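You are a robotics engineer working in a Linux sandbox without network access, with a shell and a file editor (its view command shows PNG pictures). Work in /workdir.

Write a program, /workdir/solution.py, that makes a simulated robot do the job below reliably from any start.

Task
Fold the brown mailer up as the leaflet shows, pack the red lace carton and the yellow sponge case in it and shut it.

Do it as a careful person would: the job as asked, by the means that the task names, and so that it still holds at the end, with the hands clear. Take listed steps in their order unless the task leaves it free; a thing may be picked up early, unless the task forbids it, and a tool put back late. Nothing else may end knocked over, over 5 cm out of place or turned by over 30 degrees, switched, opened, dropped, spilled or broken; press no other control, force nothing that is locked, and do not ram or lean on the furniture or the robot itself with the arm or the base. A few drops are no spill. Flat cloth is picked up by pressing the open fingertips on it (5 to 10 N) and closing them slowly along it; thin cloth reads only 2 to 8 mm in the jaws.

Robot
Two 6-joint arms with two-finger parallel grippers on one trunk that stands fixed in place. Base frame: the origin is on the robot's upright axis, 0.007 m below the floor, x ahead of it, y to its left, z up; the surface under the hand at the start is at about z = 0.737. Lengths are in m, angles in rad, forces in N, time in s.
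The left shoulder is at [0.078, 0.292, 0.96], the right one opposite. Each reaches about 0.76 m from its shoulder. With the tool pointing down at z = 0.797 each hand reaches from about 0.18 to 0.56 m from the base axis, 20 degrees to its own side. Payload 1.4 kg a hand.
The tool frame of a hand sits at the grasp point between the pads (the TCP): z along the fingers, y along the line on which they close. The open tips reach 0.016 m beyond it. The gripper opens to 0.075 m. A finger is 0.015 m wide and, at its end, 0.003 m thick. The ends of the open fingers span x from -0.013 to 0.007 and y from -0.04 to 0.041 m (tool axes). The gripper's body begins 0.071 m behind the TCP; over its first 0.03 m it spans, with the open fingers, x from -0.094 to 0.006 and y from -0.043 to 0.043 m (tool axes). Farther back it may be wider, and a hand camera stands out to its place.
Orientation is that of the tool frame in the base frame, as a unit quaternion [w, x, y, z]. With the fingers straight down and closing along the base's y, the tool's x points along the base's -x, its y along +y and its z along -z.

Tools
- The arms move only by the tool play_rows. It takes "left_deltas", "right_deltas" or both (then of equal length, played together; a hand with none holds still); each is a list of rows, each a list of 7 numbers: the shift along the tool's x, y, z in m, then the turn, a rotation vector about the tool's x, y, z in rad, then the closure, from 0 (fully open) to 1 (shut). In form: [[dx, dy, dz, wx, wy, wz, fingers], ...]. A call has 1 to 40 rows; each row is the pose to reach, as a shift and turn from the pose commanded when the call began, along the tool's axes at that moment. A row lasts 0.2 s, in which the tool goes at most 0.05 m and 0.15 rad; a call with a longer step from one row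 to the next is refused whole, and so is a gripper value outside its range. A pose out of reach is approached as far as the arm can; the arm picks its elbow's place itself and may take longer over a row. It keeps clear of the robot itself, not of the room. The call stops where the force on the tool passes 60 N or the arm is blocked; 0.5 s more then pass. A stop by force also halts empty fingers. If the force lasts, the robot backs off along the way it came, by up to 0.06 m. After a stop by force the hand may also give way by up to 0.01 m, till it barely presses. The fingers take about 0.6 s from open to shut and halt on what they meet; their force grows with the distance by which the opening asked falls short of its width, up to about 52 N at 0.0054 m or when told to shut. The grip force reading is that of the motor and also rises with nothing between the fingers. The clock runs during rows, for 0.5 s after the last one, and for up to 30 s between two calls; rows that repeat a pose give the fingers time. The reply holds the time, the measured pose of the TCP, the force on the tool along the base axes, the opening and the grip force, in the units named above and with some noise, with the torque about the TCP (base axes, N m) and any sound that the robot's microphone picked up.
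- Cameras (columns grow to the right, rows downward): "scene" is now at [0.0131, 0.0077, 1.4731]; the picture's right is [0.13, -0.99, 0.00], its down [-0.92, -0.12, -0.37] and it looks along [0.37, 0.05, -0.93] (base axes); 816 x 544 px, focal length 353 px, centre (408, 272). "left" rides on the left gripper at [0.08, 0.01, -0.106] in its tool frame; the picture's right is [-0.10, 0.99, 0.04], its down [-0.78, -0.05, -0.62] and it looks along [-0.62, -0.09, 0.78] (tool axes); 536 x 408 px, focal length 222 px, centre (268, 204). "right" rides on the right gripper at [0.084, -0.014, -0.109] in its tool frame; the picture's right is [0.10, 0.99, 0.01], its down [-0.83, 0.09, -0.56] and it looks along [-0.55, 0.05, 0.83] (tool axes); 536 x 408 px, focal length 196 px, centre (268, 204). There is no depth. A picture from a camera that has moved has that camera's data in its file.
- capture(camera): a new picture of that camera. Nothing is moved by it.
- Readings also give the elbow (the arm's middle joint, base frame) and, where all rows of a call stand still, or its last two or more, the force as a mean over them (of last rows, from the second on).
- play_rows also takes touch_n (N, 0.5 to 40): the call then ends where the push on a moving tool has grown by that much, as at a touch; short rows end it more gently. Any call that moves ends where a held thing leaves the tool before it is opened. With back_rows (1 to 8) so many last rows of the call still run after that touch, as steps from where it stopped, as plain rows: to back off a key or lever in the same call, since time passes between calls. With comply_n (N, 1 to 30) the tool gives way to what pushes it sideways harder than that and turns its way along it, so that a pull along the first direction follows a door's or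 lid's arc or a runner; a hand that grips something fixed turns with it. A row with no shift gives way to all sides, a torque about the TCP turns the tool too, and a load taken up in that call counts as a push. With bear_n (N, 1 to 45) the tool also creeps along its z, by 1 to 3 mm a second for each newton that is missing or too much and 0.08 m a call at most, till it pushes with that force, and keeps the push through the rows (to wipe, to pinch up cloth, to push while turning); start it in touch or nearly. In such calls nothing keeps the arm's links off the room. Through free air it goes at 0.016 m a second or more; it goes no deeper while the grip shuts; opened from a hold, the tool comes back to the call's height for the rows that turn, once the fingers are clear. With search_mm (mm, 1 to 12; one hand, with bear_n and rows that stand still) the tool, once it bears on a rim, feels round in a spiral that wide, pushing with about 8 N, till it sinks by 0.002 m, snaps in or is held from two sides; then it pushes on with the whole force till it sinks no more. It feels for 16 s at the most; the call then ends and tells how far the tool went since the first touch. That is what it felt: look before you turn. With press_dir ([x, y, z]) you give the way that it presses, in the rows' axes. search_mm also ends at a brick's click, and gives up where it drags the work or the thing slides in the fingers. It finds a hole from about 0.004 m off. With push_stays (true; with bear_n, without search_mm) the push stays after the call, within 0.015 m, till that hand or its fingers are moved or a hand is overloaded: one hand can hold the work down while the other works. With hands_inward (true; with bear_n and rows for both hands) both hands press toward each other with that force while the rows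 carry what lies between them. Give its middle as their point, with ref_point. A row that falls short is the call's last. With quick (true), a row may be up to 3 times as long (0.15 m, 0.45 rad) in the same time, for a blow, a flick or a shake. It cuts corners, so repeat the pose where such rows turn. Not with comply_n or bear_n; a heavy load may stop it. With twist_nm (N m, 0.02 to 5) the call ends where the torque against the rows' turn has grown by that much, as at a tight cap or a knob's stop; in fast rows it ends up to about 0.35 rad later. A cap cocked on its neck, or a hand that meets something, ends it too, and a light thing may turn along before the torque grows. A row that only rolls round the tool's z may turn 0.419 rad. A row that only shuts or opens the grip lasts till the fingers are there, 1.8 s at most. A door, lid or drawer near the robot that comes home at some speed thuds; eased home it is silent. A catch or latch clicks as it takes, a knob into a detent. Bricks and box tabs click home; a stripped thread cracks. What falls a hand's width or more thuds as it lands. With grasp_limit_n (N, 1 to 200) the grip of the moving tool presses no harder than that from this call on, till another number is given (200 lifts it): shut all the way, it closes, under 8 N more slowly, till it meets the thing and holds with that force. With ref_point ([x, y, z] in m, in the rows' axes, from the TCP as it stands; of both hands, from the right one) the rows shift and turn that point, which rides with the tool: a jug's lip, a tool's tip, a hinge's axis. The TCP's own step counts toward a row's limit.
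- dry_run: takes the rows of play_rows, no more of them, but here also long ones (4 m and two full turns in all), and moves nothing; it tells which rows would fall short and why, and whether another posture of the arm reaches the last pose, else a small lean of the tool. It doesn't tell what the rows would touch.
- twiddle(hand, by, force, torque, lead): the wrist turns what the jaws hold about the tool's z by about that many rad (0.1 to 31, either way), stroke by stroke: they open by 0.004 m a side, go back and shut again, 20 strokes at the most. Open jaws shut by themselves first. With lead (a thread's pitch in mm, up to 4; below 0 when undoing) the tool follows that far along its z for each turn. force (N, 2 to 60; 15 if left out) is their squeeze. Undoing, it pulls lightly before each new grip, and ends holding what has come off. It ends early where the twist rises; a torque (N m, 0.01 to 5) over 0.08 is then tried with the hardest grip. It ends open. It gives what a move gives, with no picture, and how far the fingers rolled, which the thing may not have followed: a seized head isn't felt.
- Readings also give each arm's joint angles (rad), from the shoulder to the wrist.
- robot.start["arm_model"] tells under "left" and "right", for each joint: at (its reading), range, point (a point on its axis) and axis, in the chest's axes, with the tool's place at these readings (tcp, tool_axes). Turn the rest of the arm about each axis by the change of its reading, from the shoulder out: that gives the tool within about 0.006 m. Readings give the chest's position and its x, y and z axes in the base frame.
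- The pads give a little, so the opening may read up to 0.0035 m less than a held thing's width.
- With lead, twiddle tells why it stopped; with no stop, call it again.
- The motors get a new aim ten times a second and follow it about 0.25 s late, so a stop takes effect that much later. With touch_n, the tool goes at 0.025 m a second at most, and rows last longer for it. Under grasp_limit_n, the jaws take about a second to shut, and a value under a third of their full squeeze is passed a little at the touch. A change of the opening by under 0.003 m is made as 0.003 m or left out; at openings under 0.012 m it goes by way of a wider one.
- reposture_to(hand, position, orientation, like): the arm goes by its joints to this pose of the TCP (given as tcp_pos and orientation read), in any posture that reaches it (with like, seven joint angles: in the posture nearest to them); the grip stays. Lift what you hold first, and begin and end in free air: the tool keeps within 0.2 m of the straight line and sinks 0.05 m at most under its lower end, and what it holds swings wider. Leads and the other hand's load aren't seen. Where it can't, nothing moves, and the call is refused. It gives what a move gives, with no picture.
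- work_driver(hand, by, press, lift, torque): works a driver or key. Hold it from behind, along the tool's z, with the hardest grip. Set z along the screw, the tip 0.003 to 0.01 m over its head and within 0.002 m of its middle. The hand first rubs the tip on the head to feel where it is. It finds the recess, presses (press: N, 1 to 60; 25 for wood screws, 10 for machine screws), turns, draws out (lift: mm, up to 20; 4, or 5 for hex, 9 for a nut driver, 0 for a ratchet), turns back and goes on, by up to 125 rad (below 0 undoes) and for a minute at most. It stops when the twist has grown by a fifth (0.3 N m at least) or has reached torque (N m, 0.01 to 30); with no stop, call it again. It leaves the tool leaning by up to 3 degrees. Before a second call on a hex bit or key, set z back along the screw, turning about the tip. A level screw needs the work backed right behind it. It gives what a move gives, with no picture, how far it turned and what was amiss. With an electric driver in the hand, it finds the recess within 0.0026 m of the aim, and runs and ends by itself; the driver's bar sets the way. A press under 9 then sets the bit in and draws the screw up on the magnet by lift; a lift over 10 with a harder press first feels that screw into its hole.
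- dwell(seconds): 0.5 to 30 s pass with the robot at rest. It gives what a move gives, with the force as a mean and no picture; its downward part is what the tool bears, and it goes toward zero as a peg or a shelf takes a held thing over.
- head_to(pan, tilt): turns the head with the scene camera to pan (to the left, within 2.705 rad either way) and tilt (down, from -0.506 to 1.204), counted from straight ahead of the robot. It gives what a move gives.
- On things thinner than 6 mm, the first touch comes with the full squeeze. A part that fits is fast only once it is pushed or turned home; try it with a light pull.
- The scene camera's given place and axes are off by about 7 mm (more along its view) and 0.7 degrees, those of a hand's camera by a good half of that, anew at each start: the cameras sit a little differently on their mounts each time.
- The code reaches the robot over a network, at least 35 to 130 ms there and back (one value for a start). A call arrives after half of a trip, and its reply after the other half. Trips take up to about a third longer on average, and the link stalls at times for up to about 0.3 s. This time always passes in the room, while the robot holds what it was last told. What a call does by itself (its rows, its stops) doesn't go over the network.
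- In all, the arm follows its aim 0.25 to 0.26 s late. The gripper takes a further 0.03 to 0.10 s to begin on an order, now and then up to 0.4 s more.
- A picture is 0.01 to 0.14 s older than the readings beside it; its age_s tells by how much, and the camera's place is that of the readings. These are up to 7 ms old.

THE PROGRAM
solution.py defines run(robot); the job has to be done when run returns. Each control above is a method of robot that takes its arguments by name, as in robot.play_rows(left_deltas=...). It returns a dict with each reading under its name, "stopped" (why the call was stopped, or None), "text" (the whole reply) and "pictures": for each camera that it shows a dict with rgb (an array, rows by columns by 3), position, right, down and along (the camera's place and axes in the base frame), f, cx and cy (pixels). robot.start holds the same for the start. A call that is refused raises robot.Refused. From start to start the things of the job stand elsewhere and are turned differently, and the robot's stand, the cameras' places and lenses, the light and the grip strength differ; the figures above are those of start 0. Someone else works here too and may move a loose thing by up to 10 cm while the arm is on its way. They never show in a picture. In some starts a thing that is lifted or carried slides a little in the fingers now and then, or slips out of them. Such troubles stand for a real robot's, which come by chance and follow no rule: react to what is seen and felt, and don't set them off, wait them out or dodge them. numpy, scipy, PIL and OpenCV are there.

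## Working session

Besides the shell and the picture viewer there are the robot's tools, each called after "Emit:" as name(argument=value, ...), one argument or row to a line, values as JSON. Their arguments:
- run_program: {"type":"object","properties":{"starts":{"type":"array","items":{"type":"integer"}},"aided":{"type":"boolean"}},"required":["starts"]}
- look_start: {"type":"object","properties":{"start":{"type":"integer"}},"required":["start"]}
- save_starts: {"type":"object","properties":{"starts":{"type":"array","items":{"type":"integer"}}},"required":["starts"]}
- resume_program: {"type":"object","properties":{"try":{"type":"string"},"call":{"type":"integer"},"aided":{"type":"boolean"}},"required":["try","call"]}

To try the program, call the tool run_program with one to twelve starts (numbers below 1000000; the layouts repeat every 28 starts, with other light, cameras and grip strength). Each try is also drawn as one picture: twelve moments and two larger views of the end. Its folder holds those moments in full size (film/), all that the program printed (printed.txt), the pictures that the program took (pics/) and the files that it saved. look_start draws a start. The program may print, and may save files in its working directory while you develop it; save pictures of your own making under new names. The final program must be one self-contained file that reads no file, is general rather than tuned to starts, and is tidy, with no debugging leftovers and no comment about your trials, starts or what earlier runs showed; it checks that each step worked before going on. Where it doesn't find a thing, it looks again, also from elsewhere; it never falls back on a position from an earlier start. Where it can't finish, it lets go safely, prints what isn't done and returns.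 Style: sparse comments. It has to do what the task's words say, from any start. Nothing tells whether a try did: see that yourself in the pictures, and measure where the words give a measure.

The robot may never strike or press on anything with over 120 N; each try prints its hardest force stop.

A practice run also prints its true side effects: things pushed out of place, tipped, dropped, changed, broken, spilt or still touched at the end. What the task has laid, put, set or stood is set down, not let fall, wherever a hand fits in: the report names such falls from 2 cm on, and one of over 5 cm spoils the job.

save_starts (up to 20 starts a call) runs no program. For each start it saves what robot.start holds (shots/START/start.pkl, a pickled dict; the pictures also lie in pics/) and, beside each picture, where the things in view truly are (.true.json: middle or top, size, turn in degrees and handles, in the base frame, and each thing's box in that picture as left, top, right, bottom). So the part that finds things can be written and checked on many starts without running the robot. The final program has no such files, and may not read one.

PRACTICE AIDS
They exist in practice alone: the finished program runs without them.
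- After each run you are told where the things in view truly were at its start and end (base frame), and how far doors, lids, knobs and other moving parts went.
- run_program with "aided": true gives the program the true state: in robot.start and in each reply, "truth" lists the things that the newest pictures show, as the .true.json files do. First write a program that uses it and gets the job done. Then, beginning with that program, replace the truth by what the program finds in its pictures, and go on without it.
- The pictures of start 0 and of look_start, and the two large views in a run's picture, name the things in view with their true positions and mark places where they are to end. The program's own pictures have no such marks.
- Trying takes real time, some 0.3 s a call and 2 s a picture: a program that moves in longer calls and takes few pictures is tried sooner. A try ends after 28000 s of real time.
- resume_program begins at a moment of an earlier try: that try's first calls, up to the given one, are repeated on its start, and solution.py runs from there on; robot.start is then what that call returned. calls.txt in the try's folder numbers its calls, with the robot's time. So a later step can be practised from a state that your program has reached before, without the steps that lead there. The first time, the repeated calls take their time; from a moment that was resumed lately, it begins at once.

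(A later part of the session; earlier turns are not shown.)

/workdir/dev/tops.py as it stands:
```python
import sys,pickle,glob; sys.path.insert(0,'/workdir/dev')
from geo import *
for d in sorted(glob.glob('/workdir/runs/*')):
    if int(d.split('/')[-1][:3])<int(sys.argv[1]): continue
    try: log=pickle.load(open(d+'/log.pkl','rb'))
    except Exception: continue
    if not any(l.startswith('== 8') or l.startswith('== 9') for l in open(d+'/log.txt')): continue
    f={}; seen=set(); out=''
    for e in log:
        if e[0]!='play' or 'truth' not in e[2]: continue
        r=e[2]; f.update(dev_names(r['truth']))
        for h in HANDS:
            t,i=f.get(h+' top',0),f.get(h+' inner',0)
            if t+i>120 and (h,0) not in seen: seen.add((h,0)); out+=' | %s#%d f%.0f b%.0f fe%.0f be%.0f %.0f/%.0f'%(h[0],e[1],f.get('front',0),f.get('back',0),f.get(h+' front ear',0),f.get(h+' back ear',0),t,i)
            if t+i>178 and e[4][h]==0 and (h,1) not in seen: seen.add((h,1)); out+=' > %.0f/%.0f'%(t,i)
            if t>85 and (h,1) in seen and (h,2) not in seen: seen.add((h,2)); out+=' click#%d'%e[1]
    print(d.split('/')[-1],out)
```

Emit:
run_program(
  starts=[7,9,11,12,14,15,16,17],
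  aided=true,
)

```text
start 7: the program ran to its end; ended at 825 s after 376 calls; force stops 0; side effects: none; picture: runs/077_start7/film.png
truly, at the start (base frame, m): brown mailer middle [0.429, -0.084, 0.738], turned -71.0 degrees; red lace carton middle [0.473, 0.277, 0.745], turned 106.0 degrees; brown mailer inside top [0.432, -0.083, 0.739], turned -71.0 degrees; yellow sponge case middle [0.464, -0.451, 0.745], turned 84.0 degrees; brown mailer left inner wall middle [0.362, 0.114, 0.738], turned to 0.0 degrees (shut 90.0, open 0.0); brown mailer left wall top middle [0.373, 0.081, 0.738], turned to 0.0 degrees (shut 90.0, open 0.0); brown mailer left outer wall middle [0.384, 0.048, 0.738], turned to 0.0 degrees (shut 90.0, open 0.0); brown mailer left front ear middle [0.294, 0.013, 0.738], turned to -0.0 degrees (shut 90.0, open 0.0); brown mailer right front ear middle [0.38, -0.243, 0.738], turned to -0.0 degrees (shut 90.0, open 0.0); brown mailer front wall middle [0.336, -0.116, 0.738], turned to 0.0 degrees (shut 90.0, open 0.0); brown mailer left back ear middle [0.477, 0.074, 0.738], turned to 0.0 degrees (shut 90.0, open 0.0); brown mailer right outer wall middle [0.473, -0.217, 0.738], turned to 0.0 degrees (shut 90.0, open 0.0); brown mailer right wall top middle [0.484, -0.25, 0.738], turned to 0.0 degrees (shut 90.0, open 0.0); brown mailer right inner wall middle [0.495, -0.283, 0.738], turned to 0.0 degrees (shut 90.0, open 0.0); brown mailer back wall middle [0.522, -0.053, 0.738], turned to -0.0 degrees (shut 90.0, open 0.0); brown mailer right back ear middle [0.563, -0.182, 0.738], turned to 0.0 degrees (shut 90.0, open 0.0)
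truly, at the end (base frame, m): red lace carton middle [0.415, -0.024, 0.748], turned 174.0 degrees; brown mailer right wall top middle [0.392, -0.167, 0.801], turned to 90.8 degrees (shut 90.0, open 0.0); brown mailer right outer wall middle [0.392, -0.17, 0.77], turned to 89.6 degrees (shut 90.0, open 0.0); brown mailer right lid wing middle [0.393, -0.159, 0.775], turned to 89.1 degrees (shut 90.0, open 0.0); brown mailer right inner wall middle [0.393, -0.163, 0.77], turned to 88.5 degrees (shut 90.0, open 0.0); brown mailer lid middle [0.403, -0.062, 0.798], turned to 90.9 degrees (shut 90.0, open 0.0); brown mailer front wall middle [0.336, -0.055, 0.769], turned to 89.2 degrees (shut 90.0, open 0.0); brown mailer tuck flap middle [0.339, -0.056, 0.768], turned to 88.7 degrees (shut 90.0, open 0.0); brown mailer left wall top middle [0.414, 0.043, 0.801], turned to 90.4 degrees (shut 90.0, open 0.0); brown mailer left outer wall middle [0.414, 0.046, 0.77], turned to 89.6 degrees (shut 90.0, open 0.0); brown mailer back wall middle [0.469, -0.069, 0.769], turned to 91.1 degrees (shut 90.0, open 0.0); brown mailer left inner wall middle [0.413, 0.039, 0.77], turned to 89.0 degrees (shut 90.0, open 0.0); brown mailer left lid wing middle [0.412, 0.035, 0.775], turned to 89.1 degrees (shut 90.0, open 0.0)
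truly, parts that move: brown mailer left inner wall turns from 90 (shut) to 0 (open) degrees: 0 at the start, -0.1 to 110.5 on the way, 89 at the end; brown mailer left wall top turns from 90 (shut) to 0 (open) degrees: 0 at the start, -0.1 to 98.9 on the way, 90.4 at the end; brown mailer left outer wall turns from 90 (shut) to 0 (open) degrees: 0 at the start, 0 to 90.4 on the way, 89.6 at the end; brown mailer left front ear turns from 90 (shut) to 0 (open) degrees: -0 at the start, -46.8 to 146.9 on the way, 89.6 at the end; brown mailer right front ear turns from 90 (shut) to 0 (open) degrees: -0 at the start, -46.8 to 149.6 on the way, 89.6 at the end; brown mailer front wall turns from 90 (shut) to 0 (open) degrees: 0 at the start, 0 to 151.5 on the way, 89.2 at the end; brown mailer left back ear turns from 90 (shut) to 0 (open) degrees: 0 at the start, 0 to 151.8 on the way, 89.6 at the end; brown mailer right outer wall turns from 90 (shut) to 0 (open) degrees: 0 at the start, 0 to 90.3 on the way, 89.6 at the end

start 9: the program ran to its end; ended at 452 s after 197 calls; force stops 0; side effects: none; picture: runs/077_start9/film.png
truly, at the start (base frame, m): brown mailer middle [0.374, -0.028, 0.739], turned -86.0 degrees; red lace carton middle [0.346, 0.283, 0.747], turned -129.0 degrees; brown mailer inside top [0.378, -0.028, 0.741], turned -86.0 degrees; yellow sponge case middle [0.363, -0.463, 0.747], turned 161.0 degrees; brown mailer left front ear middle [0.268, 0.1, 0.739], turned to -0.0 degrees (shut 90.0, open 0.0); brown mailer left outer wall middle [0.364, 0.112, 0.739], turned to 0.0 degrees (shut 90.0, open 0.0); brown mailer left wall top middle [0.362, 0.147, 0.739], turned to 0.0 degrees (shut 90.0, open 0.0);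 brown mailer left inner wall middle [0.359, 0.181, 0.739], turned to 0.0 degrees (shut 90.0, open 0.0); brown mailer front wall middle [0.276, -0.035, 0.739], turned to 0.0 degrees (shut 90.0, open 0.0); brown mailer left back ear middle [0.461, 0.113, 0.739], turned to 0.0 degrees (shut 90.0, open 0.0); brown mailer right front ear middle [0.287, -0.169, 0.739], turned to -0.0 degrees (shut 90.0, open 0.0); brown mailer right wall top middle [0.386, -0.202, 0.739], turned to 0.0 degrees (shut 90.0, open 0.0); brown mailer right inner wall middle [0.389, -0.237, 0.739], turned to 0.0 degrees (shut 90.0, open 0.0); brown mailer right outer wall middle [0.384, -0.168, 0.739], turned to 0.0 degrees (shut 90.0, open 0.0); brown mailer back wall middle [0.472, -0.021, 0.739], turned to -0.0 degrees (shut 90.0, open 0.0); brown mailer right back ear middle [0.48, -0.156, 0.739], turned to 0.0 degrees (shut 90.0, open 0.0)
truly, at the end (base frame, m): brown mailer middle [0.403, -0.027, 0.739], turned -102.0 degrees; red lace carton middle [0.344, 0.299, 0.747], turned -139.0 degrees; brown mailer inside top [0.407, -0.028, 0.741], turned -102.0 degrees; yellow sponge case middle [0.363, -0.463, 0.747], turned 161.0 degrees; brown mailer right lid wing middle [0.451, -0.16, 0.869], turned to 0.4 degrees (shut 90.0, open 0.0); brown mailer right inner wall middle [0.361, -0.229, 0.753], turned to -0.7 degrees (shut 90.0, open 0.0); brown mailer left wall top middle [0.425, 0.076, 0.803], turned to 87.1 degrees (shut 90.0, open 0.0); brown mailer right wall top middle [0.367, -0.198, 0.741], turned to 21.4 degrees (shut 90.0, open 0.0); brown mailer right back ear middle [0.419, -0.14, 0.771], turned to 85.5 degrees (shut 90.0, open 0.0); brown mailer left outer wall middle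 [0.426, 0.08, 0.771], turned to 89.6 degrees (shut 90.0, open 0.0); brown mailer left inner wall middle [0.424, 0.073, 0.772], turned to 92.3 degrees (shut 90.0, open 0.0); brown mailer right outer wall middle [0.374, -0.164, 0.739], turned to 0.0 degrees (shut 90.0, open 0.0); brown mailer right front ear middle [0.342, -0.132, 0.769], turned to 68.0 degrees (shut 90.0, open 0.0); brown mailer left lid wing middle [0.501, 0.076, 0.869], turned to 0.0 degrees (shut 90.0, open 0.0); brown mailer left back ear middle [0.462, 0.068, 0.771], turned to 89.6 degrees (shut 90.0, open 0.0); brown mailer lid middle [0.476, -0.042, 0.867], turned to -0.6 degrees (shut 90.0, open 0.0)
truly, parts that move: brown mailer left front ear turns from 90 (shut) to 0 (open) degrees: -0 at the start, -34.2 to 148.5 on the way, 76.7 at the end; brown mailer left outer wall turns from 90 (shut) to 0 (open) degrees: 0 at the start, -0.2 to 90.4 on the way, 89.6 at the end; brown mailer left wall top turns from 90 (shut) to 0 (open) degrees: 0 at the start, 0 to 91.8 on the way, 87.1 at the end; brown mailer left inner wall turns from 90 (shut) to 0 (open) degrees: 0 at the start, 0 to 111.7 on the way, 92.3 at the end; brown mailer front wall turns from 90 (shut) to 0 (open) degrees: 0 at the start, 0 to 148.4 on the way, 90.2 at the end; brown mailer left back ear turns from 90 (shut) to 0 (open) degrees: 0 at the start, 0 to 148.2 on the way, 89.6 at the end; brown mailer right front ear turns from 90 (shut) to 0 (open) degrees: -0 at the start, -34.2 to 148 on the way, 68 at the end; brown mailer right wall top turns from 90 (shut) to 0 (open) degrees: 0 at the start, 0 to 24.2 on the way, 21.4 at the end

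start 11: the program ran to its end; ended at 514 s after 241 calls; force stops 0; side effects: none; picture: runs/077_start11/film.png
truly, at the start (base frame, m): brown mailer middle [0.399, -0.06, 0.73], turned -83.0 degrees; red lace carton middle [0.331, 0.341, 0.738], turned -103.0 degrees; brown mailer inside top [0.403, -0.06, 0.732], turned -83.0 degrees; yellow sponge case middle [0.519, -0.398, 0.738], turned 25.0 degrees; brown mailer left front ear middle [0.287, 0.063, 0.73], turned to -0.0 degrees (shut 90.0, open 0.0); brown mailer left wall top middle [0.379, 0.114, 0.73], turned to 0.0 degrees (shut 90.0, open 0.0); brown mailer left outer wall middle [0.383, 0.079, 0.73], turned to 0.0 degrees (shut 90.0, open 0.0); brown mailer left inner wall middle [0.375, 0.148, 0.73], turned to 0.0 degrees (shut 90.0, open 0.0); brown mailer right front ear middle [0.319, -0.205, 0.73], turned to -0.0 degrees (shut 90.0, open 0.0); brown mailer front wall middle [0.302, -0.072, 0.73], turned to 0.0 degrees (shut 90.0, open 0.0); brown mailer left back ear middle [0.48, 0.085, 0.73], turned to 0.0 degrees (shut 90.0, open 0.0); brown mailer right outer wall middle [0.416, -0.199, 0.73], turned to 0.0 degrees (shut 90.0, open 0.0); brown mailer right wall top middle [0.42, -0.234, 0.73], turned to 0.0 degrees (shut 90.0, open 0.0); brown mailer right inner wall middle [0.424, -0.268, 0.73], turned to 0.0 degrees (shut 90.0, open 0.0); brown mailer back wall middle [0.497, -0.049, 0.73], turned to -0.0 degrees (shut 90.0, open 0.0); brown mailer right back ear middle [0.511, -0.183, 0.73], turned to 0.0 degrees (shut 90.0, open 0.0)
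truly, at the end (base frame, m): brown mailer middle [0.413, -0.023, 0.73], turned -94.0 degrees; red lace carton middle [0.331, 0.341, 0.738], turned -103.0 degrees; brown mailer inside top [0.417, -0.024, 0.732], turned -94.0 degrees; yellow sponge case middle [0.519, -0.398, 0.738], turned 25.0 degrees; brown mailer left inner wall middle [0.422, 0.118, 0.787], turned to 71.0 degrees (shut 90.0, open 0.0); brown mailer left wall top middle [0.423, 0.141, 0.764], turned to 40.7 degrees (shut 90.0, open 0.0); brown mailer right inner wall middle [0.4, -0.232, 0.73], turned to -0.0 degrees (shut 90.0, open 0.0); brown mailer right wall top middle [0.402, -0.198, 0.73], turned to 0.0 degrees (shut 90.0, open 0.0); brown mailer right front ear middle [0.368, -0.133, 0.761], turned to 76.0 degrees (shut 90.0, open 0.0); brown mailer left outer wall middle [0.422, 0.112, 0.746], turned to 29.1 degrees (shut 90.0, open 0.0); brown mailer right outer wall middle [0.405, -0.163, 0.73], turned to 0.0 degrees (shut 90.0, open 0.0); brown mailer left front ear middle [0.382, 0.086, 0.761], turned to 85.5 degrees (shut 90.0, open 0.0); brown mailer right back ear middle [0.475, -0.134, 0.773], turned to 86.0 degrees (shut 90.0, open 0.0); brown mailer left back ear middle [0.488, 0.078, 0.773], turned to 87.3 degrees (shut 90.0, open 0.0); brown mailer right lid wing middle [0.566, -0.154, 0.819], turned to 0.4 degrees (shut 90.0, open 0.0); brown mailer left lid wing middle [0.582, 0.087, 0.819], turned to -1.3 degrees (shut 90.0, open 0.0)
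truly, parts that move: brown mailer left front ear turns from 90 (shut) to 0 (open) degrees: -0 at the start, -36 to 149.1 on the way, 85.5 at the end; brown mailer left wall top turns from 90 (shut) to 0 (open) degrees: 0 at the start, 0 to 72.2 on the way, 40.7 at the end; brown mailer left outer wall turns from 90 (shut) to 0 (open) degrees: 0 at the start, -0.2 to 90.5 on the way, 29.1 at the end; brown mailer left inner wall turns from 90 (shut) to 0 (open) degrees: 0 at the start, 0 to 130.8 on the way, 71 at the end; brown mailer right front ear turns from 90 (shut) to 0 (open) degrees: -0 at the start, -36 to 147.3 on the way, 76 at the end; brown mailer front wall turns from 90 (shut) to 0 (open) degrees: 0 at the start, 0 to 148.8 on the way, 88.3 at the end; brown mailer left back ear turns from 90 (shut) to 0 (open) degrees: 0 at the start, 0 to 150.4 on the way, 87.3 at the end; brown mailer right outer wall turns from 90 (shut) to 0 (open) degrees: 0 at the start, 0 to 6.3 on the way, 0 at the end

start 12: the program ran to its end; ended at 632 s after 305 calls; force stops 0; side effects: none; picture: runs/077_start12/film.png
truly, at the start (base frame, m): brown mailer middle [0.397, 0.002, 0.733], turned -72.0 degrees; red lace carton middle [0.347, 0.332, 0.74], turned -83.0 degrees; brown mailer inside top [0.401, 0.003, 0.734], turned -72.0 degrees; yellow sponge case middle [0.35, -0.339, 0.74], turned -41.0 degrees; brown mailer right front ear middle [0.348, -0.157, 0.733], turned to -0.0 degrees (shut 90.0, open 0.0); brown mailer right outer wall middle [0.441, -0.131, 0.733], turned to 0.0 degrees (shut 90.0, open 0.0); brown mailer right wall top middle [0.452, -0.164, 0.733], turned to 0.0 degrees (shut 90.0, open 0.0); brown mailer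 right inner wall middle [0.463, -0.197, 0.733], turned to 0.0 degrees (shut 90.0, open 0.0); brown mailer front wall middle [0.304, -0.029, 0.733], turned to 0.0 degrees (shut 90.0, open 0.0); brown mailer left outer wall middle [0.353, 0.135, 0.733], turned to 0.0 degrees (shut 90.0, open 0.0); brown mailer left wall top middle [0.342, 0.168, 0.733], turned to 0.0 degrees (shut 90.0, open 0.0); brown mailer left front ear middle [0.263, 0.099, 0.733], turned to -0.0 degrees (shut 90.0, open 0.0); brown mailer right back ear middle [0.531, -0.096, 0.733], turned to 0.0 degrees (shut 90.0, open 0.0); brown mailer left inner wall middle [0.331, 0.2, 0.733], turned to 0.0 degrees (shut 90.0, open 0.0); brown mailer left back ear middle [0.446, 0.16, 0.733], turned to 0.0 degrees (shut 90.0, open 0.0); brown mailer back wall middle [0.49, 0.033, 0.733], turned to -0.0 degrees (shut 90.0, open 0.0)
truly, at the end (base frame, m): red lace carton middle [0.431, 0.036, 0.743], turned -2.0 degrees; yellow sponge case middle [0.434, -0.046, 0.743], turned -3.0 degrees; brown mailer right wall top middle [0.417, -0.111, 0.796], turned to 91.0 degrees (shut 90.0, open 0.0); lace stud middle [0.602, 0.368, 0.748], turned -84.0 degrees; brown mailer right outer wall middle [0.417, -0.115, 0.764], turned to 89.6 degrees (shut 90.0, open 0.0); brown mailer left wall top middle [0.424, 0.099, 0.796], turned to 89.0 degrees (shut 90.0, open 0.0); brown mailer right inner wall middle [0.417, -0.108, 0.764], turned to 88.4 degrees (shut 90.0, open 0.0); brown mailer right lid wing middle [0.417, -0.104, 0.77], turned to 89.1 degrees (shut 90.0, open 0.0); lace stud middle [0.606, 0.326, 0.748], turned -84.0 degrees; brown mailer left outer wall middle [0.424, 0.102, 0.764], turned to 89.6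 degrees (shut 90.0, open 0.0); brown mailer left inner wall middle [0.424, 0.095, 0.765], turned to 90.3 degrees (shut 90.0, open 0.0); brown mailer left lid wing middle [0.423, 0.091, 0.77], turned to 90.2 degrees (shut 90.0, open 0.0); lace holder middle [0.629, 0.412, 0.738], turned -85.0 degrees; orange elastic lace middle [0.637, 0.329, 0.748]; lace stud middle [0.668, 0.332, 0.748], turned 95.0 degrees; brown mailer lid middle [0.421, -0.006, 0.793], turned to 90.9 degrees (shut 90.0, open 0.0)
truly, parts that move: brown mailer right front ear turns from 90 (shut) to 0 (open) degrees: -0 at the start, -53.1 to 149.2 on the way, 89.6 at the end; brown mailer right outer wall turns from 90 (shut) to 0 (open) degrees: 0 at the start, -0.2 to 90.4 on the way, 89.6 at the end; brown mailer right wall top turns from 90 (shut) to 0 (open) degrees: 0 at the start, 0 to 98 on the way, 91 at the end; brown mailer right inner wall turns from 90 (shut) to 0 (open) degrees: 0 at the start, 0 to 110.2 on the way, 88.4 at the end; brown mailer front wall turns from 90 (shut) to 0 (open) degrees: 0 at the start, 0 to 153.3 on the way, 89.2 at the end; brown mailer left outer wall turns from 90 (shut) to 0 (open) degrees: 0 at the start, 0 to 90.4 on the way, 89.6 at the end; brown mailer left wall top turns from 90 (shut) to 0 (open) degrees: 0 at the start, -0.1 to 91 on the way, 89 at the end; brown mailer left front ear turns from 90 (shut) to 0 (open) degrees: -0 at the start, -53.1 to 147.7 on the way, 89.6 at the end

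start 14: the program ran to its end; ended at 593 s after 292 calls; force stops 0; side effects: none; picture: runs/077_start14/film.png
truly, at the start (base frame, m): brown mailer middle [0.329, -0.085, 0.733], turned -99.0 degrees; red lace carton middle [0.373, 0.314, 0.741], turned 60.0 degrees; brown mailer inside top [0.333, -0.086, 0.735], turned -99.0 degrees; yellow sponge case middle [0.387, -0.413, 0.741], turned -34.0 degrees; brown mailer right back ear middle [0.404, -0.234, 0.733], turned to 0.0 degrees (shut 90.0, open 0.0); brown mailer right wall top middle [0.302, -0.258, 0.733], turned to 0.0 degrees (shut 90.0, open 0.0); brown mailer right outer wall middle [0.307, -0.224, 0.733], turned to 0.0 degrees (shut 90.0, open 0.0); brown mailer right inner wall middle [0.297, -0.292, 0.733], turned to 0.0 degrees (shut 90.0, open 0.0); brown mailer right lid wing middle [0.504, -0.235, 0.733], turned to 0.0 degrees (shut 90.0, open 0.0); brown mailer right front ear middle [0.213, -0.203, 0.733], turned to -0.0 degrees (shut 90.0, open 0.0); brown mailer back wall middle [0.426, -0.101, 0.733], turned to -0.0 degrees (shut 90.0, open 0.0); brown mailer lid middle [0.521, -0.116, 0.733], turned to 0.0 degrees (shut 90.0, open 0.0); brown mailer front wall middle [0.233, -0.07, 0.733], turned to 0.0 degrees (shut 90.0, open 0.0); lace stud middle [0.634, 0.345, 0.748], turned -89.0 degrees; lace stud middle [0.635, 0.303, 0.748], turned -89.0 degrees; brown mailer tuck flap middle [0.613, -0.13, 0.733], turned to -0.0 degrees (shut 90.0, open 0.0)
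truly, at the end (base frame, m): brown mailer middle [0.397, -0.009, 0.733], turned -86.0 degrees; red lace carton middle [0.401, 0.033, 0.744], turned 4.0 degrees; brown mailer right wall top middle [0.404, -0.114, 0.796], turned to 91.4 degrees (shut 90.0, open 0.0); brown mailer left wall top middle [0.389, 0.096, 0.796], turned to 88.7 degrees (shut 90.0, open 0.0); brown mailer right outer wall middle [0.405, -0.117, 0.765], turned to 89.6 degrees (shut 90.0, open 0.0); brown mailer right inner wall middle [0.404, -0.11, 0.765], turned to 88.0 degrees (shut 90.0, open 0.0); brown mailer right lid wing middle [0.403, -0.106, 0.77], turned to 89.1 degrees (shut 90.0, open 0.0); brown mailer left outer wall middle [0.389, 0.099, 0.765], turned to 89.6 degrees (shut 90.0, open 0.0); brown mailer left inner wall middle [0.389, 0.092, 0.765], turned to 90.6 degrees (shut 90.0, open 0.0); brown mailer left lid wing middle [0.389, 0.088, 0.77], turned to 89.1 degrees (shut 90.0, open 0.0); lace stud middle [0.634, 0.345, 0.748], turned -89.0 degrees; lace stud middle [0.635, 0.303, 0.748], turned -89.0 degrees; lace stud middle [0.636, 0.261, 0.748], turned -89.0 degrees; orange elastic lace middle [0.665, 0.345, 0.748]; brown mailer front wall middle [0.33, -0.014, 0.764], turned to 89.2 degrees (shut 90.0, open 0.0); brown mailer tuck flap middle [0.333, -0.014, 0.763], turned to 88.8 degrees (shut 90.0, open 0.0)
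truly, parts that move: brown mailer right back ear turns from 90 (shut) to 0 (open) degrees: 0 at the start, 0 to 145 on the way, 89.6 at the end; brown mailer right wall top turns from 90 (shut) to 0 (open) degrees: 0 at the start, 0 to 99.3 on the way, 91.4 at the end; brown mailer right outer wall turns from 90 (shut) to 0 (open) degrees: 0 at the start, 0 to 90.4 on the way, 89.6 at the end; brown mailer right inner wall turns from 90 (shut) to 0 (open) degrees: 0 at the start, 0 to 110.6 on the way, 88 at the end; brown mailer right lid wing turns from 90 (shut) to 0 (open) degrees: 0 at the start, 0 to 149.9 on the way, 89.1 at the end; brown mailer right front ear turns from 90 (shut) to 0 (open) degrees: -0 at the start, -27.9 to 146.5 on the way, 89.6 at the end; brown mailer back wall turns from 90 (shut) to 0 (open) degrees: -0 at the start, -0.2 to 91.2 on the way, 91.2 at the end; brown mailer lid turns from 90 (shut) to 0 (open) degrees: 0 at the start, -20.7 to 90.8 on the way, 90.8 at the end

start 15: the program ran to its end; ended at 593 s after 283 calls; force stops 0; side effects: none; picture: runs/077_start15/film.png
truly, at the start (base frame, m): brown mailer middle [0.36, -0.061, 0.74], turned -104.0 degrees; red lace carton middle [0.372, 0.286, 0.747], turned 100.0 degrees; brown mailer inside top [0.364, -0.062, 0.741], turned -104.0 degrees; yellow sponge case middle [0.391, -0.431, 0.747], turned -21.0 degrees; brown mailer right outer wall middle [0.327, -0.197, 0.74], turned to 0.0 degrees (shut 90.0, open 0.0); brown mailer left front ear middle [0.298, 0.093, 0.74], turned to -0.0 degrees (shut 90.0, open 0.0); brown mailer right wall top middle [0.319, -0.231, 0.74], turned to 0.0 degrees (shut 90.0, open 0.0); brown mailer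 right inner wall middle [0.311, -0.264, 0.74], turned to 0.0 degrees (shut 90.0, open 0.0); brown mailer front wall middle [0.265, -0.038, 0.74], turned to 0.0 degrees (shut 90.0, open 0.0); brown mailer right back ear middle [0.422, -0.214, 0.74], turned to 0.0 degrees (shut 90.0, open 0.0); brown mailer right front ear middle [0.234, -0.169, 0.74], turned to -0.0 degrees (shut 90.0, open 0.0); brown mailer left outer wall middle [0.393, 0.075, 0.74], turned to 0.0 degrees (shut 90.0, open 0.0); brown mailer left wall top middle [0.401, 0.109, 0.74], turned to 0.0 degrees (shut 90.0, open 0.0); brown mailer back wall middle [0.455, -0.084, 0.74], turned to -0.0 degrees (shut 90.0, open 0.0); brown mailer left inner wall middle [0.409, 0.143, 0.74], turned to 0.0 degrees (shut 90.0, open 0.0); brown mailer right lid wing middle [0.522, -0.224, 0.74], turned to 0.0 degrees (shut 90.0, open 0.0)
truly, at the end (base frame, m): red lace carton middle [0.421, -0.007, 0.75], turned 178.0 degrees; brown mailer right wall top middle [0.408, -0.152, 0.803], turned to 91.7 degrees (shut 90.0, open 0.0); brown mailer right outer wall middle [0.408, -0.155, 0.772], turned to 89.6 degrees (shut 90.0, open 0.0); brown mailer right inner wall middle [0.408, -0.148, 0.772], turned to 87.7 degrees (shut 90.0, open 0.0); brown mailer right lid wing middle [0.408, -0.144, 0.777], turned to 89.1 degrees (shut 90.0, open 0.0); brown mailer left wall top middle [0.414, 0.059, 0.803], turned to 90.7 degrees (shut 90.0, open 0.0); lace stud middle [0.627, 0.282, 0.755], turned -85.0 degrees; brown mailer left outer wall middle [0.414, 0.062, 0.772], turned to 89.6 degrees (shut 90.0, open 0.0); brown mailer left inner wall middle [0.413, 0.055, 0.772], turned to 88.7 degrees (shut 90.0, open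 0.0); brown mailer lid middle [0.411, -0.047, 0.801], turned to 90.9 degrees (shut 90.0, open 0.0); brown mailer left lid wing middle [0.413, 0.051, 0.777], turned to 89.1 degrees (shut 90.0, open 0.0); brown mailer front wall middle [0.344, -0.045, 0.771], turned to 89.3 degrees (shut 90.0, open 0.0); orange elastic lace middle [0.654, 0.327, 0.755]; lace stud middle [0.631, 0.24, 0.755], turned -85.0 degrees; lace holder middle [0.654, 0.327, 0.745], turned -85.0 degrees; orange elastic lace middle [0.658, 0.285, 0.755]
truly, parts that move: brown mailer right outer wall turns from 90 (shut) to 0 (open) degrees: 0 at the start, 0 to 90.4 on the way, 89.6 at the end; brown mailer left front ear turns from 90 (shut) to 0 (open) degrees: -0 at the start, -31.4 to 148.1 on the way, 89.6 at the end; brown mailer right wall top turns from 90 (shut) to 0 (open) degrees: 0 at the start, 0 to 99.1 on the way, 91.7 at the end; brown mailer right inner wall turns from 90 (shut) to 0 (open) degrees: 0 at the start, 0 to 99.5 on the way, 87.7 at the end; brown mailer front wall turns from 90 (shut) to 0 (open) degrees: 0 at the start, 0 to 147.7 on the way, 89.3 at the end; brown mailer right back ear turns from 90 (shut) to 0 (open) degrees: 0 at the start, 0 to 147.2 on the way, 89.6 at the end; brown mailer right front ear turns from 90 (shut) to 0 (open) degrees: -0 at the start, -31.4 to 147.3 on the way, 89.6 at the end; brown mailer left outer wall turns from 90 (shut) to 0 (open) degrees: 0 at the start, -0.3 to 90.4 on the way, 89.6 at the end

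start 16: the program ran to its end; ended at 1068 s after 573 calls; force stops 0; side effects: none; picture: runs/077_start16/film.png
truly, at the start (base frame, m): brown mailer middle [0.379, -0.124, 0.729], turned -99.0 degrees; red lace carton middle [0.346, 0.31, 0.736], turned 36.0 degrees; brown mailer inside top [0.383, -0.124, 0.73], turned -99.0 degrees; yellow sponge case middle [0.463, -0.389, 0.736], turned -132.0 degrees; brown mailer left front ear middle [0.304, 0.025, 0.729], turned to -0.0 degrees (shut 90.0, open 0.0); brown mailer left outer wall middle [0.401, 0.015, 0.729], turned to 0.0 degrees (shut 90.0, open 0.0); brown mailer left wall top middle [0.406, 0.049, 0.729], turned to 0.0 degrees (shut 90.0, open 0.0); brown mailer left inner wall middle [0.412, 0.083, 0.729], turned to 0.0 degrees (shut 90.0, open 0.0); brown mailer front wall middle [0.282, -0.108, 0.729], turned to 0.0 degrees (shut 90.0, open 0.0); brown mailer left back ear middle [0.496, -0.005, 0.729], turned to 0.0 degrees (shut 90.0, open 0.0); brown mailer right inner wall middle [0.346, -0.33, 0.729], turned to 0.0 degrees (shut 90.0, open 0.0); brown mailer right wall top middle [0.352, -0.296, 0.729], turned to 0.0 degrees (shut 90.0, open 0.0); brown mailer back wall middle [0.476, -0.139, 0.729], turned to -0.0 degrees (shut 90.0, open 0.0); brown mailer right front ear middle [0.262, -0.242, 0.729], turned to -0.0 degrees (shut 90.0, open 0.0); brown mailer right outer wall middle [0.357, -0.262, 0.729], turned to 0.0 degrees (shut 90.0, open 0.0); brown mailer left lid wing middle [0.591, -0.035, 0.729], turned to 0.0 degrees (shut 90.0, open 0.0)
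truly, at the end (base frame, m): brown mailer middle [0.384, -0.002, 0.729], turned -93.0 degrees; red lace carton middle [0.346, 0.31, 0.736], turned 36.0 degrees; brown mailer inside top [0.388, -0.003, 0.73], turned -93.0 degrees; yellow sponge case middle [0.463, -0.389, 0.736], turned -132.0 degrees; brown mailer right lid wing middle [0.449, -0.126, 0.858], turned to 0.0 degrees (shut 90.0, open 0.0); brown mailer right wall top middle [0.379, -0.108, 0.792], turned to 91.5 degrees (shut 90.0, open 0.0); brown mailer left wall top middle [0.39, 0.103, 0.792], turned to 88.7 degrees (shut 90.0, open 0.0); brown mailer left lid wing middle [0.461, 0.114, 0.858], turned to 0.2 degrees (shut 90.0, open 0.0); brown mailer right outer wall middle [0.379, -0.111, 0.761], turned to 89.6 degrees (shut 90.0, open 0.0); brown mailer left outer wall middle [0.39, 0.106, 0.761], turned to 89.5 degrees (shut 90.0, open 0.0); brown mailer right inner wall middle [0.379, -0.104, 0.761], turned to 87.8 degrees (shut 90.0, open 0.0); brown mailer left inner wall middle [0.389, 0.099, 0.761], turned to 90.6 degrees (shut 90.0, open 0.0); brown mailer right back ear middle [0.417, -0.109, 0.76], turned to 89.6 degrees (shut 90.0, open 0.0); brown mailer left back ear middle [0.427, 0.101, 0.76], turned to 89.6 degrees (shut 90.0, open 0.0); brown mailer lid middle [0.455, -0.006, 0.857], turned to -0.0 degrees (shut 90.0, open 0.0); brown mailer front wall middle [0.317, 0.001, 0.76], turned to 88.3 degrees (shut 90.0, open 0.0)
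truly, parts that move: brown mailer left front ear turns from 90 (shut) to 0 (open) degrees: -0 at the start, -33 to 147.5 on the way, 89.6 at the end; brown mailer left outer wall turns from 90 (shut) to 0 (open) degrees: 0 at the start, -0.2 to 90.4 on the way, 89.5 at the end; brown mailer left wall top turns from 90 (shut) to 0 (open) degrees: 0 at the start, 0 to 90.9 on the way, 88.7 at the end; brown mailer left inner wall turns from 90 (shut) to 0 (open) degrees: 0 at the start, 0 to 120.3 on the way, 90.6 at the end; brown mailer front wall turns from 90 (shut) to 0 (open) degrees: 0 at the start, 0 to 148.1 on the way, 88.3 at the end; brown mailer left back ear turns from 90 (shut) to 0 (open) degrees: 0 at the start, 0 to 146 on the way, 89.6 at the end; brown mailer right inner wall turns from 90 (shut) to 0 (open) degrees: 0 at the start, -1.1 to 110.8 on the way, 87.8 at the end; brown mailer right wall top turns from 90 (shut) to 0 (open) degrees: 0 at the start, 0 to 99 on the way, 91.5 at the end

start 17: the program ran to its end; ended at 448 s after 220 calls; force stops 1, the hardest at 60 N; side effects: none; picture: runs/077_start17/film.png
truly, at the start (base frame, m): brown mailer middle [0.39, -0.028, 0.736], turned -96.0 degrees; red lace carton middle [0.543, 0.359, 0.743], turned 129.0 degrees; brown mailer inside top [0.394, -0.028, 0.737], turned -96.0 degrees; yellow sponge case middle [0.342, -0.357, 0.743], turned 151.0 degrees; brown mailer right wall top middle [0.372, -0.202, 0.736], turned to 0.0 degrees (shut 90.0, open 0.0); brown mailer right outer wall middle [0.376, -0.167, 0.736], turned to 0.0 degrees (shut 90.0, open 0.0); brown mailer right inner wall middle [0.369, -0.236, 0.736], turned to 0.0 degrees (shut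 90.0, open 0.0); brown mailer left inner wall middle [0.41, 0.18, 0.736], turned to 0.0 degrees (shut 90.0, open 0.0); brown mailer left wall top middle [0.407, 0.146, 0.736], turned to 0.0 degrees (shut 90.0, open 0.0); brown mailer right front ear middle [0.28, -0.152, 0.736], turned to -0.0 degrees (shut 90.0, open 0.0); brown mailer left front ear middle [0.307, 0.116, 0.736], turned to -0.0 degrees (shut 90.0, open 0.0); brown mailer left outer wall middle [0.404, 0.112, 0.736], turned to 0.0 degrees (shut 90.0, open 0.0); brown mailer right back ear middle [0.472, -0.171, 0.736], turned to 0.0 degrees (shut 90.0, open 0.0); brown mailer left back ear middle [0.499, 0.097, 0.736], turned to 0.0 degrees (shut 90.0, open 0.0); brown mailer front wall middle [0.292, -0.018, 0.736], turned to 0.0 degrees (shut 90.0, open 0.0); brown mailer back wall middle [0.487, -0.037, 0.736], turned to -0.0 degrees (shut 90.0, open 0.0)
truly, at the end (base frame, m): brown mailer middle [0.394, -0.003, 0.736], turned -92.0 degrees; red lace carton middle [0.406, 0.037, 0.746], turned 178.0 degrees; brown mailer inside top [0.398, -0.003, 0.737], turned -92.0 degrees; yellow sponge case middle [0.342, -0.357, 0.743], turned 151.0 degrees; brown mailer right lid wing middle [0.458, -0.126, 0.865], turned to -0.0 degrees (shut 90.0, open 0.0); brown mailer right wall top middle [0.39, -0.108, 0.799], turned to 89.1 degrees (shut 90.0, open 0.0); brown mailer left wall top middle [0.399, 0.102, 0.799], turned to 90.1 degrees (shut 90.0, open 0.0); brown mailer left lid wing middle [0.468, 0.115, 0.865], turned to 0.2 degrees (shut 90.0, open 0.0); brown mailer right outer wall middle [0.39, -0.112, 0.767], turned to 89.6 degrees (shut 90.0, open 0.0); brown mailer left outer wall middle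 [0.399, 0.105, 0.767], turned to 89.6 degrees (shut 90.0, open 0.0); brown mailer right inner wall middle [0.39, -0.104, 0.768], turned to 90.3 degrees (shut 90.0, open 0.0); brown mailer right front ear middle [0.353, -0.107, 0.766], turned to 89.6 degrees (shut 90.0, open 0.0); brown mailer left inner wall middle [0.399, 0.098, 0.768], turned to 89.2 degrees (shut 90.0, open 0.0); brown mailer left back ear middle [0.436, 0.1, 0.766], turned to 89.6 degrees (shut 90.0, open 0.0); brown mailer lid middle [0.463, -0.006, 0.864], turned to -0.0 degrees (shut 90.0, open 0.0); brown mailer front wall middle [0.327, 0.0, 0.767], turned to 88.9 degrees (shut 90.0, open 0.0)
truly, parts that move: brown mailer right wall top turns from 90 (shut) to 0 (open) degrees: 0 at the start, -0.1 to 91.9 on the way, 89.1 at the end; brown mailer right outer wall turns from 90 (shut) to 0 (open) degrees: 0 at the start, -0.2 to 90.3 on the way, 89.6 at the end; brown mailer right inner wall turns from 90 (shut) to 0 (open) degrees: 0 at the start, -0.1 to 108.7 on the way, 90.3 at the end; brown mailer left inner wall turns from 90 (shut) to 0 (open) degrees: 0 at the start, 0 to 107.8 on the way, 89.2 at the end; brown mailer left wall top turns from 90 (shut) to 0 (open) degrees: 0 at the start, 0 to 99.2 on the way, 90.1 at the end; brown mailer right front ear turns from 90 (shut) to 0 (open) degrees: -0 at the start, -45 to 148.6 on the way, 89.6 at the end; brown mailer left front ear turns from 90 (shut) to 0 (open) degrees: -0 at the start, -45 to 147.4 on the way, 89.6 at the end; brown mailer left outer wall turns from 90 (shut) to 0 (open) degrees: 0 at the start, 0 to 90.4 on the way, 89.6 at the end
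```

```bash
cd /workdir && dev/sum - 0 | cut -c1-150 | head -50
```

```text
##### 077_start7 DONE 
RETRY the front wall does not stand
RETRY the front wall does not stand
RETRY the front wall does not stand
RETRY the tuck took no set
##### 077_start9 ['== 9 lock the other side wall after call 146'] 
RETRY the right side's tabs did not click
RETRY the right side's tabs did not click
RETRY the right side's tabs did not click
RETRY the right side's tabs did not click
##### 077_start11 ['== 8 lock one side wall after call 127'] 
RETRY the left side's tabs did not click
RETRY the left side's tabs did not click
RETRY the left side's tabs did not click
RETRY the left side's tabs did not click
##### 077_start12 DONE 
##### 077_start14 DONE 
##### 077_start15 DONE 
##### 077_start16 ['== 10 pack the carton after call 193'] 
RETRY the right side's tabs did not click
RETRY the carton could not be put in
RETRY the carton could not be put in
RETRY the carton could not be put in
RETRY the carton could not be put in
##### 077_start17 ['== 10 pack the carton after call 169'] 
RETRY a move fell short: stopped in row 9 (right hand): the arm was blocked (forearm on something outside); the commanded pose is now the measured one
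RETRY a move fell short: stopped in row 9 (right hand): the arm was blocked (forearm on something outside); the commanded pose is now the measured one
RETRY a move fell short: stopped in row 9 (right hand): the arm was blocked (forearm on something outside); the commanded pose is now the measured one
RETRY a move fell short: stopped in row 9 (right hand): the force on the tool passed its limit at 60 N (the readings are from after the stop); the com
```

```bash
cd /workdir && dev/lg 077_start9 9 24 | cut -c1-190
```

```text
== 9 lock the other side wall after call 146
  TRUE [0.391, -0.036, 0.739] -95.0 tilt 0 Rfe=76
  MOVED? [20  4  0 -6]
  seen 34 scene 263 of 408 [400.1 -40.3 739.9 -95.1] lid=-2 tuck=-2 Rfe=81 Rwing=-2 Router=96 Rtop=15 Rinner=15
  seen 35 scene 231 of 417 [399.2 -41.4 739.9 -94.5] lid=-2 tuck=-1 Lwing=-1 Rfe=81 Rwing=-1 Rtop=15 Rinner=15
#148 t351 | L [-106,8,27] e[-1,0,2] F[2,0,2] w9 BOX[0.391,-0.035,0.739] -95.0 0 Linner=89
#149 t353 | R [132,7,99] e[0,-1,0] F[1,0,3] w75 
#150 t354 | L [-106,7,26] e[4,13,11] F[-2,-4,14] w9 
#151 t356 | R [120,7,93] e[0,-1,1] F[1,-3,1] w75 
#152 t360 | R [92,14,27] e[-2,6,3] F[0,4,2] w34 Rfe=78 Rbe=89
#153 t362 | R [105,11,23] e[1,1,0] F[-3,3,-3] w12 Rfe=74 Rbe=87
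#154 t363 | R [106,10,23] e[1,0,0] F[0,-1,-1] w2 Rbe=91
RETRY the right side's tabs did not click
#155 t364 | L [-106,8,27] e[0,1,2] F[0,0,2] w8 | R [106,10,22] e[0,0,0] F[-3,1,0] w2 
#156 t366 | L [-106,-7,55] e[0,0,2] F[3,6,-2] w28 BOX[0.392,-0.035,0.739] -96.0 0 Ltop=90 Rbe=90
#157 t368 | R [104,-3,49] e[-2,1,0] F[-1,1,-2] w22 Rfe=70 Rbe=86
#158 t370 | L [-213,-30,110] e[1,-1,0] F[-1,-6,0] w0 | R [213,8,108] e[-2,-1,-2] F[1,-6,0] w0 
  TRUE [0.392, -0.035, 0.739] -96.0 tilt 0 lid=-1 Rfe=70
  seen 36 scene 320 of 387 [400.6 -38.8 739.9 -96.3] lid=-2 tuck=-2 Rfe=81 Rwing=-2 Router=-1 Rtop=2 Rinner=2
#160 t375 | L [-105,9,24] e[0,1,-1] F[-1,-3,2] w9 back=87 Linner=91
#161 t376 | L [-108,9,24] e[0,1,-1] F[3,1,0] w9 BOX[0.392,-0.033,0.751] -96.0 6 
#162 t378 | l [-110,9,24] e[-2,1,-1] F[2,3,0] w9 | R [229,8,15] e[3,0,-2] F[2,3,-2] w0 BOX[0.393,-0.031,0.75] -96.0 6 Ltop=90
#163 t380 | L [-106,7,23] e[4,14,8] F[0,3,8] w8 BOX[0.393,-0.032,0.74] -96.0 0 Router=9 Rtop=5 Rinner=4
#164 t382 | R [145,7,110] e[0,-1,-1] F[0,0,-1] w0 BOX[0.393,-0.032,0.739] -96.0 0 Router=-0 Rtop=20 Rinner=-1
```

```bash
cd /workdir && dev/lg 077_start11 8 40 | cut -c1-190
```

```text
== 8 lock one side wall after call 127
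  TRUE [0.377, -0.009, 0.73] -87.0 tilt 0 Lfe=77 Rfe=76
  seen 30 scene 326 of 428 [377.   -9.  730.  -86.9] front=68 back=42 lid=-3 tuck=-1 Lwing=-2 Louter=-2 Ltop=1 Rwing=-3 Router=-2 Rtop=2 Rinner=1
  TRUE [0.377, -0.009, 0.73] -87.0 tilt 0 Lfe=77 Rfe=76
  seen 31 scene 334 of 431 [377.2  -9.1 730.  -86.9] front=68 back=43 lid=-4 tuck=-1 Lwing=-3 Louter=-2 Ltop=2 Linner=1 Rwing=-3 Router=-3 Rtop=2 Rinner=2
#130 t300 | R [105,69,53] e[0,-1,3] F[0,0,1] w40 
#131 t302 | R [104,69,53] e[-1,-1,2] F[0,-3,0] w2 BOX[0.376,-0.009,0.73] -87.0 0 Rbe=90
#132 t307 | R [104,34,39] e[-1,1,1] F[1,2,3] w2 BOX[0.38,-0.01,0.73] -87.0 0 back=84
  TRUE [0.38, -0.01, 0.73] -87.0 tilt 0 Lfe=77 Rfe=76
  seen 32 scene 209 of 412 [379.8  -8.9 730.  -86.8] front=69 lid=-3 Lwing=-4 Louter=-2 Ltop=2 Rwing=-4 Router=-2 Rtop=2 Rinner=2
#134 t309 | R [103,30,35] e[-2,1,1] F[0,0,5] w2 BOX[0.382,-0.009,0.731] -86.0 0 back=92
#135 t310 | R [108,30,36] e[0,2,2] F[-1,0,1] w2 BOX[0.382,-0.01,0.743] -86.0 6 Router=6
#136 t312 | L [-230,11,15] e[-4,3,-2] F[-4,0,-2] w0 | r [110,30,36] e[1,2,2] F[0,0,4] w2 BOX[0.383,-0.013,0.742] -87.0 6 
#137 t314 | R [105,28,33] e[-6,17,19] F[2,0,10] w2 BOX[0.382,-0.011,0.73] -87.0 0 Louter=10 Ltop=5 Linner=5 Router=1
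#138 t316 | L [-149,9,108] e[-4,1,-3] F[-2,0,-2] w0 BOX[0.381,-0.011,0.73] -86.0 0 Lfe=86 Lbe=89 Louter=64 Ltop=8 Linner=7
#139 t321 | L [-91,15,27] e[3,7,3] F[-3,-2,3] w34 | r [107,28,33] e[-4,17,19] F[1,-2,11] w2 BOX[0.383,-0.014,0.73] -87.0 0 Lfe=90 Lbe=90 Lwing=-3 Louter=90 Ltop=16 Linner=131
#140 t323 | L [-101,14,25] e[3,4,2] F[3,3,0] w13 BOX[0.381,-0.013,0.73] -86.0 0 Ltop=46 Linner=126 Rbe=91
#141 t324 | L [-104,13,24] e[1,3,1] F[3,2,-1] w8 | r [105,28,33] e[-6,17,20] F[1,-1,10] w2 Ltop=56 Linner=124
#142 t326 | L [-105,18,29] e[0,-4,-3] F[1,0,0] w13 BOX[0.384,-0.009,0.732] -88.0 1 Ltop=51 Rbe=89
#143 t327 | L [-104,22,27] e[1,0,1] F[-2,-2,3] w17 BOX[0.386,-0.008,0.73] -89.0 0 Ltop=46 Rbe=88
#144 t329 | L [-106,22,26] e[-1,0,0] F[-3,-1,2] w10 BOX[0.386,-0.009,0.73] -89.0 0 Ltop=55
#145 t331 | L [-108,21,24] e[8,16,15] F[-3,-2,13] w9 Ltop=60 Linner=120
#146 t333 | L [-109,21,21] e[11,22,20] F[-1,-1,16] w9 
#147 t334 | L [-109,20,18] e[15,28,23] F[-3,-3,26] w9 Ltop=65 Linner=115
#148 t336 | L [-108,21,18] e[16,29,24] F[-2,-4,25] w12 Lwing=-1 Ltop=70 Linner=107
#149 t338 | L [-105,21,24] e[0,-1,-2] F[1,1,-3] w16 BOX[0.385,-0.009,0.731] -88.0 0 Ltop=60 Linner=112
#150 t340 | L [-107,21,23] e[-2,-1,-3] F[1,0,0] w9 BOX[0.385,-0.009,0.73] -88.0 0 Linner=119 Rbe=88
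#151 t341 | L [-104,21,25] e[1,-1,-1] F[0,0,-2] w17 BOX[0.385,-0.009,0.73] -89.0 0 Ltop=56 Linner=116
#152 t343 | L [-105,21,24] e[0,-1,-2] F[1,2,0] w9 Ltop=59 Linner=120
#153 t346 | L [-109,20,17] e[16,30,25] F[-3,-5,27] w9 BOX[0.386,-0.009,0.73] -89.0 0 Ltop=66 Linner=114
#154 t348 | L [-111,18,14] e[17,32,26] F[-2,-5,28] w9 
#155 t349 | L [-112,17,13] e[17,33,27] F[0,-6,29] w9 
#156 t350 | L [-111,17,12] e[19,35,28] F[-1,-5,32] w12 Ltop=70 Linner=107
#157 t353 | L [-104,21,23] e[1,-1,-3] F[1,0,-4] w15 Ltop=61 Linner=111
#158 t355 | L [-106,21,23] e[-1,-1,-3] F[0,-1,1] w9 BOX[0.386,-0.01,0.73] -89.0 0 Linner=118
#159 t356 | L [-104,22,24] e[1,0,-2] F[3,2,-2] w17 BOX[0.386,-0.009,0.73] -89.0 0 Ltop=58 Linner=114
#160 t358 | L [-105,22,24] e[0,0,-2] F[1,0,0] w9 BOX[0.386,-0.01,0.73] -89.0 0 Ltop=59 Linner=120
#161 t362 | L [-111,18,13] e[20,37,30] F[-2,-10,35] w9 Ltop=68 Linner=112
#162 t363 | L [-111,18,12] e[20,37,30] F[-3,-9,38] w9 Ltop=69 Linner=111
#163 t364 | L [-112,17,12] e[19,36,30] F[-3,-6,30] w9 
```

```bash
cd /workdir && cat dev/cl.py; python3 dev/cl.py 077_start11 L 137 156; python3 dev/tops.py 072 | tail -40
```

```text
import sys,pickle; sys.path.insert(0,'/workdir/dev')
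from geo import *
run,h,a,b=sys.argv[1:5]; h={'L':'left','R':'right'}[h]
log=pickle.load(open('/workdir/runs/%s/log.pkl'%run,'rb')); w=World(log[0][3])
for e in log:
    if e[0]=='play' and int(a)<=e[1]<=int(b):
        r=e[2]; w.x=e[5]; f=dev_names(r['truth']); T=sided(h,inv(w.box)@w.true_tcp(h,tcp_reading(r,h))@TIP)
        v=[f.get(h+' '+n,np.nan) for n in ('outer','top','inner')]
        Ti=panel_pose('right inner',{'right '+n:x for n,x in zip(('outer','top','inner'),np.nan_to_num(v))})
        print(e[1],'op%.0f w%.1f g%.0f'%(e[4][h],1000*r[h+'_width'],r[h+'_gripper_force']),T[:3,3].round(),'F',(w.box[:3,:3].T@r[h+'_contact_force']*(SIDE[h],1,1)).round(),*v,'tab',apply(Ti,(243,0,1.5))[::2].round(1),'lean%.0f'%np.degrees(-T[0,2]),'click'*('click' in r['text']))
137 op0 w0.0 g37 [229.  10.  15.] F [ 0.  2. -2.] 9.8 5.4 4.8 tab [237.9  36.2] lean31 
138 op0 w0.0 g37 [149.   9. 108.] F [ 2. -0. -2.] 64.2 7.9 7.1 tab [150.  128.4] lean28 
139 op34 w33.5 g1 [91. 15. 27.] F [ 3. -2.  3.] 90.4 15.5 130.8 tab [70.4 16.8] lean13 
140 op12 w13.0 g10 [101.  14.  25.] F [-3.  3. -0.] 90.5 46.5 126.2 tab [95.1  4.7] lean0 
141 op0 w8.3 g52 [104.  13.  24.] F [-3.  2. -1.] 90.5 55.9 123.5 tab [102.    3.4] lean-0 
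142 op13 w13.0 g2 [105.  18.  29.] F [-1.  0. -0.] 90.4 50.8 123.0 tab [96.   4.2] lean0 
143 op17 w16.9 g1 [104.  22.  27.] F [ 2. -2.  3.] 90.2 45.6 123.4 tab [91.   5.5] lean0 
144 op0 w9.6 g12 [106.  22.  26.] F [ 3. -1.  2.] 90.5 55.0 122.9 tab [100.3   3.5] lean-0 
145 op0 w9.1 g8 [108.  21.  24.] F [ 3. -2. 13.] 90.4 59.5 120.1 tab [102.   3.] lean-0 
146 op0 w9.1 g9 [109.  21.  21.] F [ 1. -1. 16.] 90.4 60.2 119.3 tab [101.8   2.9] lean-1 
147 op0 w9.4 g10 [109.  20.  18.] F [ 3. -3. 26.] 90.3 65.3 114.6 tab [102.    2.4] lean-1 
148 op12 w12.5 g2 [108.  21.  18.] F [ 2. -4. 25.] 89.8 69.6 107.3 tab [98.4  2.1] lean-1 
149 op17 w15.6 g1 [105.  21.  24.] F [-1.  1. -3.] 89.8 59.8 112.4 tab [93.6  3.7] lean0 
150 op0 w8.6 g27 [107.  21.  23.] F [-1.  0. -0.] 90.4 60.4 119.2 tab [101.9   2.9] lean-0 
151 op17 w16.6 g1 [104.  21.  25.] F [ 0.  0. -2.] 89.9 56.1 115.8 tab [93.5  4.1] lean0 
152 op0 w8.8 g12 [105.  21.  24.] F [-1.  2. -0.] 90.4 59.0 120.5 tab [101.9   3.1] lean-0 
153 op0 w9.1 g15 [109.  20.  17.] F [ 3. -5. 27.] 90.3 65.7 114.1 tab [101.9   2.4] lean-1 
154 op0 w9.1 g16 [111.  18.  14.] F [ 2. -5. 28.] 90.3 66.1 113.8 tab [102.    2.3] lean-1 
155 op0 w9.1 g14 [112.  17.  13.] F [-0. -6. 29.] 90.2 66.2 113.7 tab [102.    2.3] lean-2 
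156 op12 w12.5 g2 [111.  17.  12.] F [ 1. -5. 32.] 89.8 69.8 107.4 tab [98.7  2.1] lean-1 
072_start1  | r#126 f86 b88 fe92 be90 55/93 > 58/122
072_start10  | l#120 f86 b86 fe91 be90 99/47 > 68/112 click#129 | r#140 f88 b86 fe90 be90 99/48 > 68/112 click#179
072_start2  | l#126 f85 b86 fe90 be90 99/48 > 69/111 click#135 | r#146 f88 b86 fe90 be90 99/48 > 69/111 click#155
072_start3  | l#144 f85 b85 fe92 be90 58/88 > 58/122
072_start6  | r#126 f85 b87 fe90 be90 98/49 > 69/111 click#135 | l#146 f88 b87 fe90 be90 99/48 > 70/110 click#155
076_start1  | l#128 f88 b87 fe93 be90 67/80 > 68/112 click#149 | r#160 f88 b88 fe90 be90 98/46 > 70/110 click#171
076_start10  | l#144 f86 b86 fe90 be90 99/46 > 69/111 click#153 | r#164 f88 b86 fe90 be90 99/48 > 69/111 click#173
076_start2  | l#133 f88 b86 fe90 be90 98/48 > 68/112 click#146 | r#157 f88 b86 fe90 be90 99/45 > 69/111 click#171
076_start3  | l#134 f88 b85 fe93 be90 86/59 > 69/111 click#151 | r#162 f88 b86 fe90 be90 99/48 > 67/113 click#174
077_start11  | l#139 f88 b92 fe90 be90 16/131 > 56/124
077_start12  | l#146 f87 b86 fe92 be90 76/72 > 70/110 click#164 | r#175 f88 b87 fe90 be90 98/50 > 70/110 click#186
077_start14  | l#122 f88 b87 fe91 be90 99/47 > 69/111 click#137 | r#148 f88 b87 fe90 be90 99/45 > 69/111 click#173
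077_start15  | l#133 f88 b86 fe90 be90 98/46 > 69/111 click#143 | r#154 f88 b86 fe90 be90 99/49 > 81/100 click#164
077_start16  | l#127 f88 b86 fe92 be90 61/86 > 61/119 click#148 | r#171 f87 b86 fe90 be90 99/51 > 69/111 click#188
077_start17  | r#128 f88 b88 fe90 be90 92/56 > 73/107 click#142 | l#153 f88 b88 fe90 be90 99/49 > 72/108 click#165
077_start7  | l#211 f88 b86 fe90 be90 99/46 > 70/110 click#227 | r#238 f88 b87 fe90 be90 99/49 > 80/100 click#252
077_start9  | l#133 f88 b86 fe77 be90 81/66 > 68/112 click#142
```

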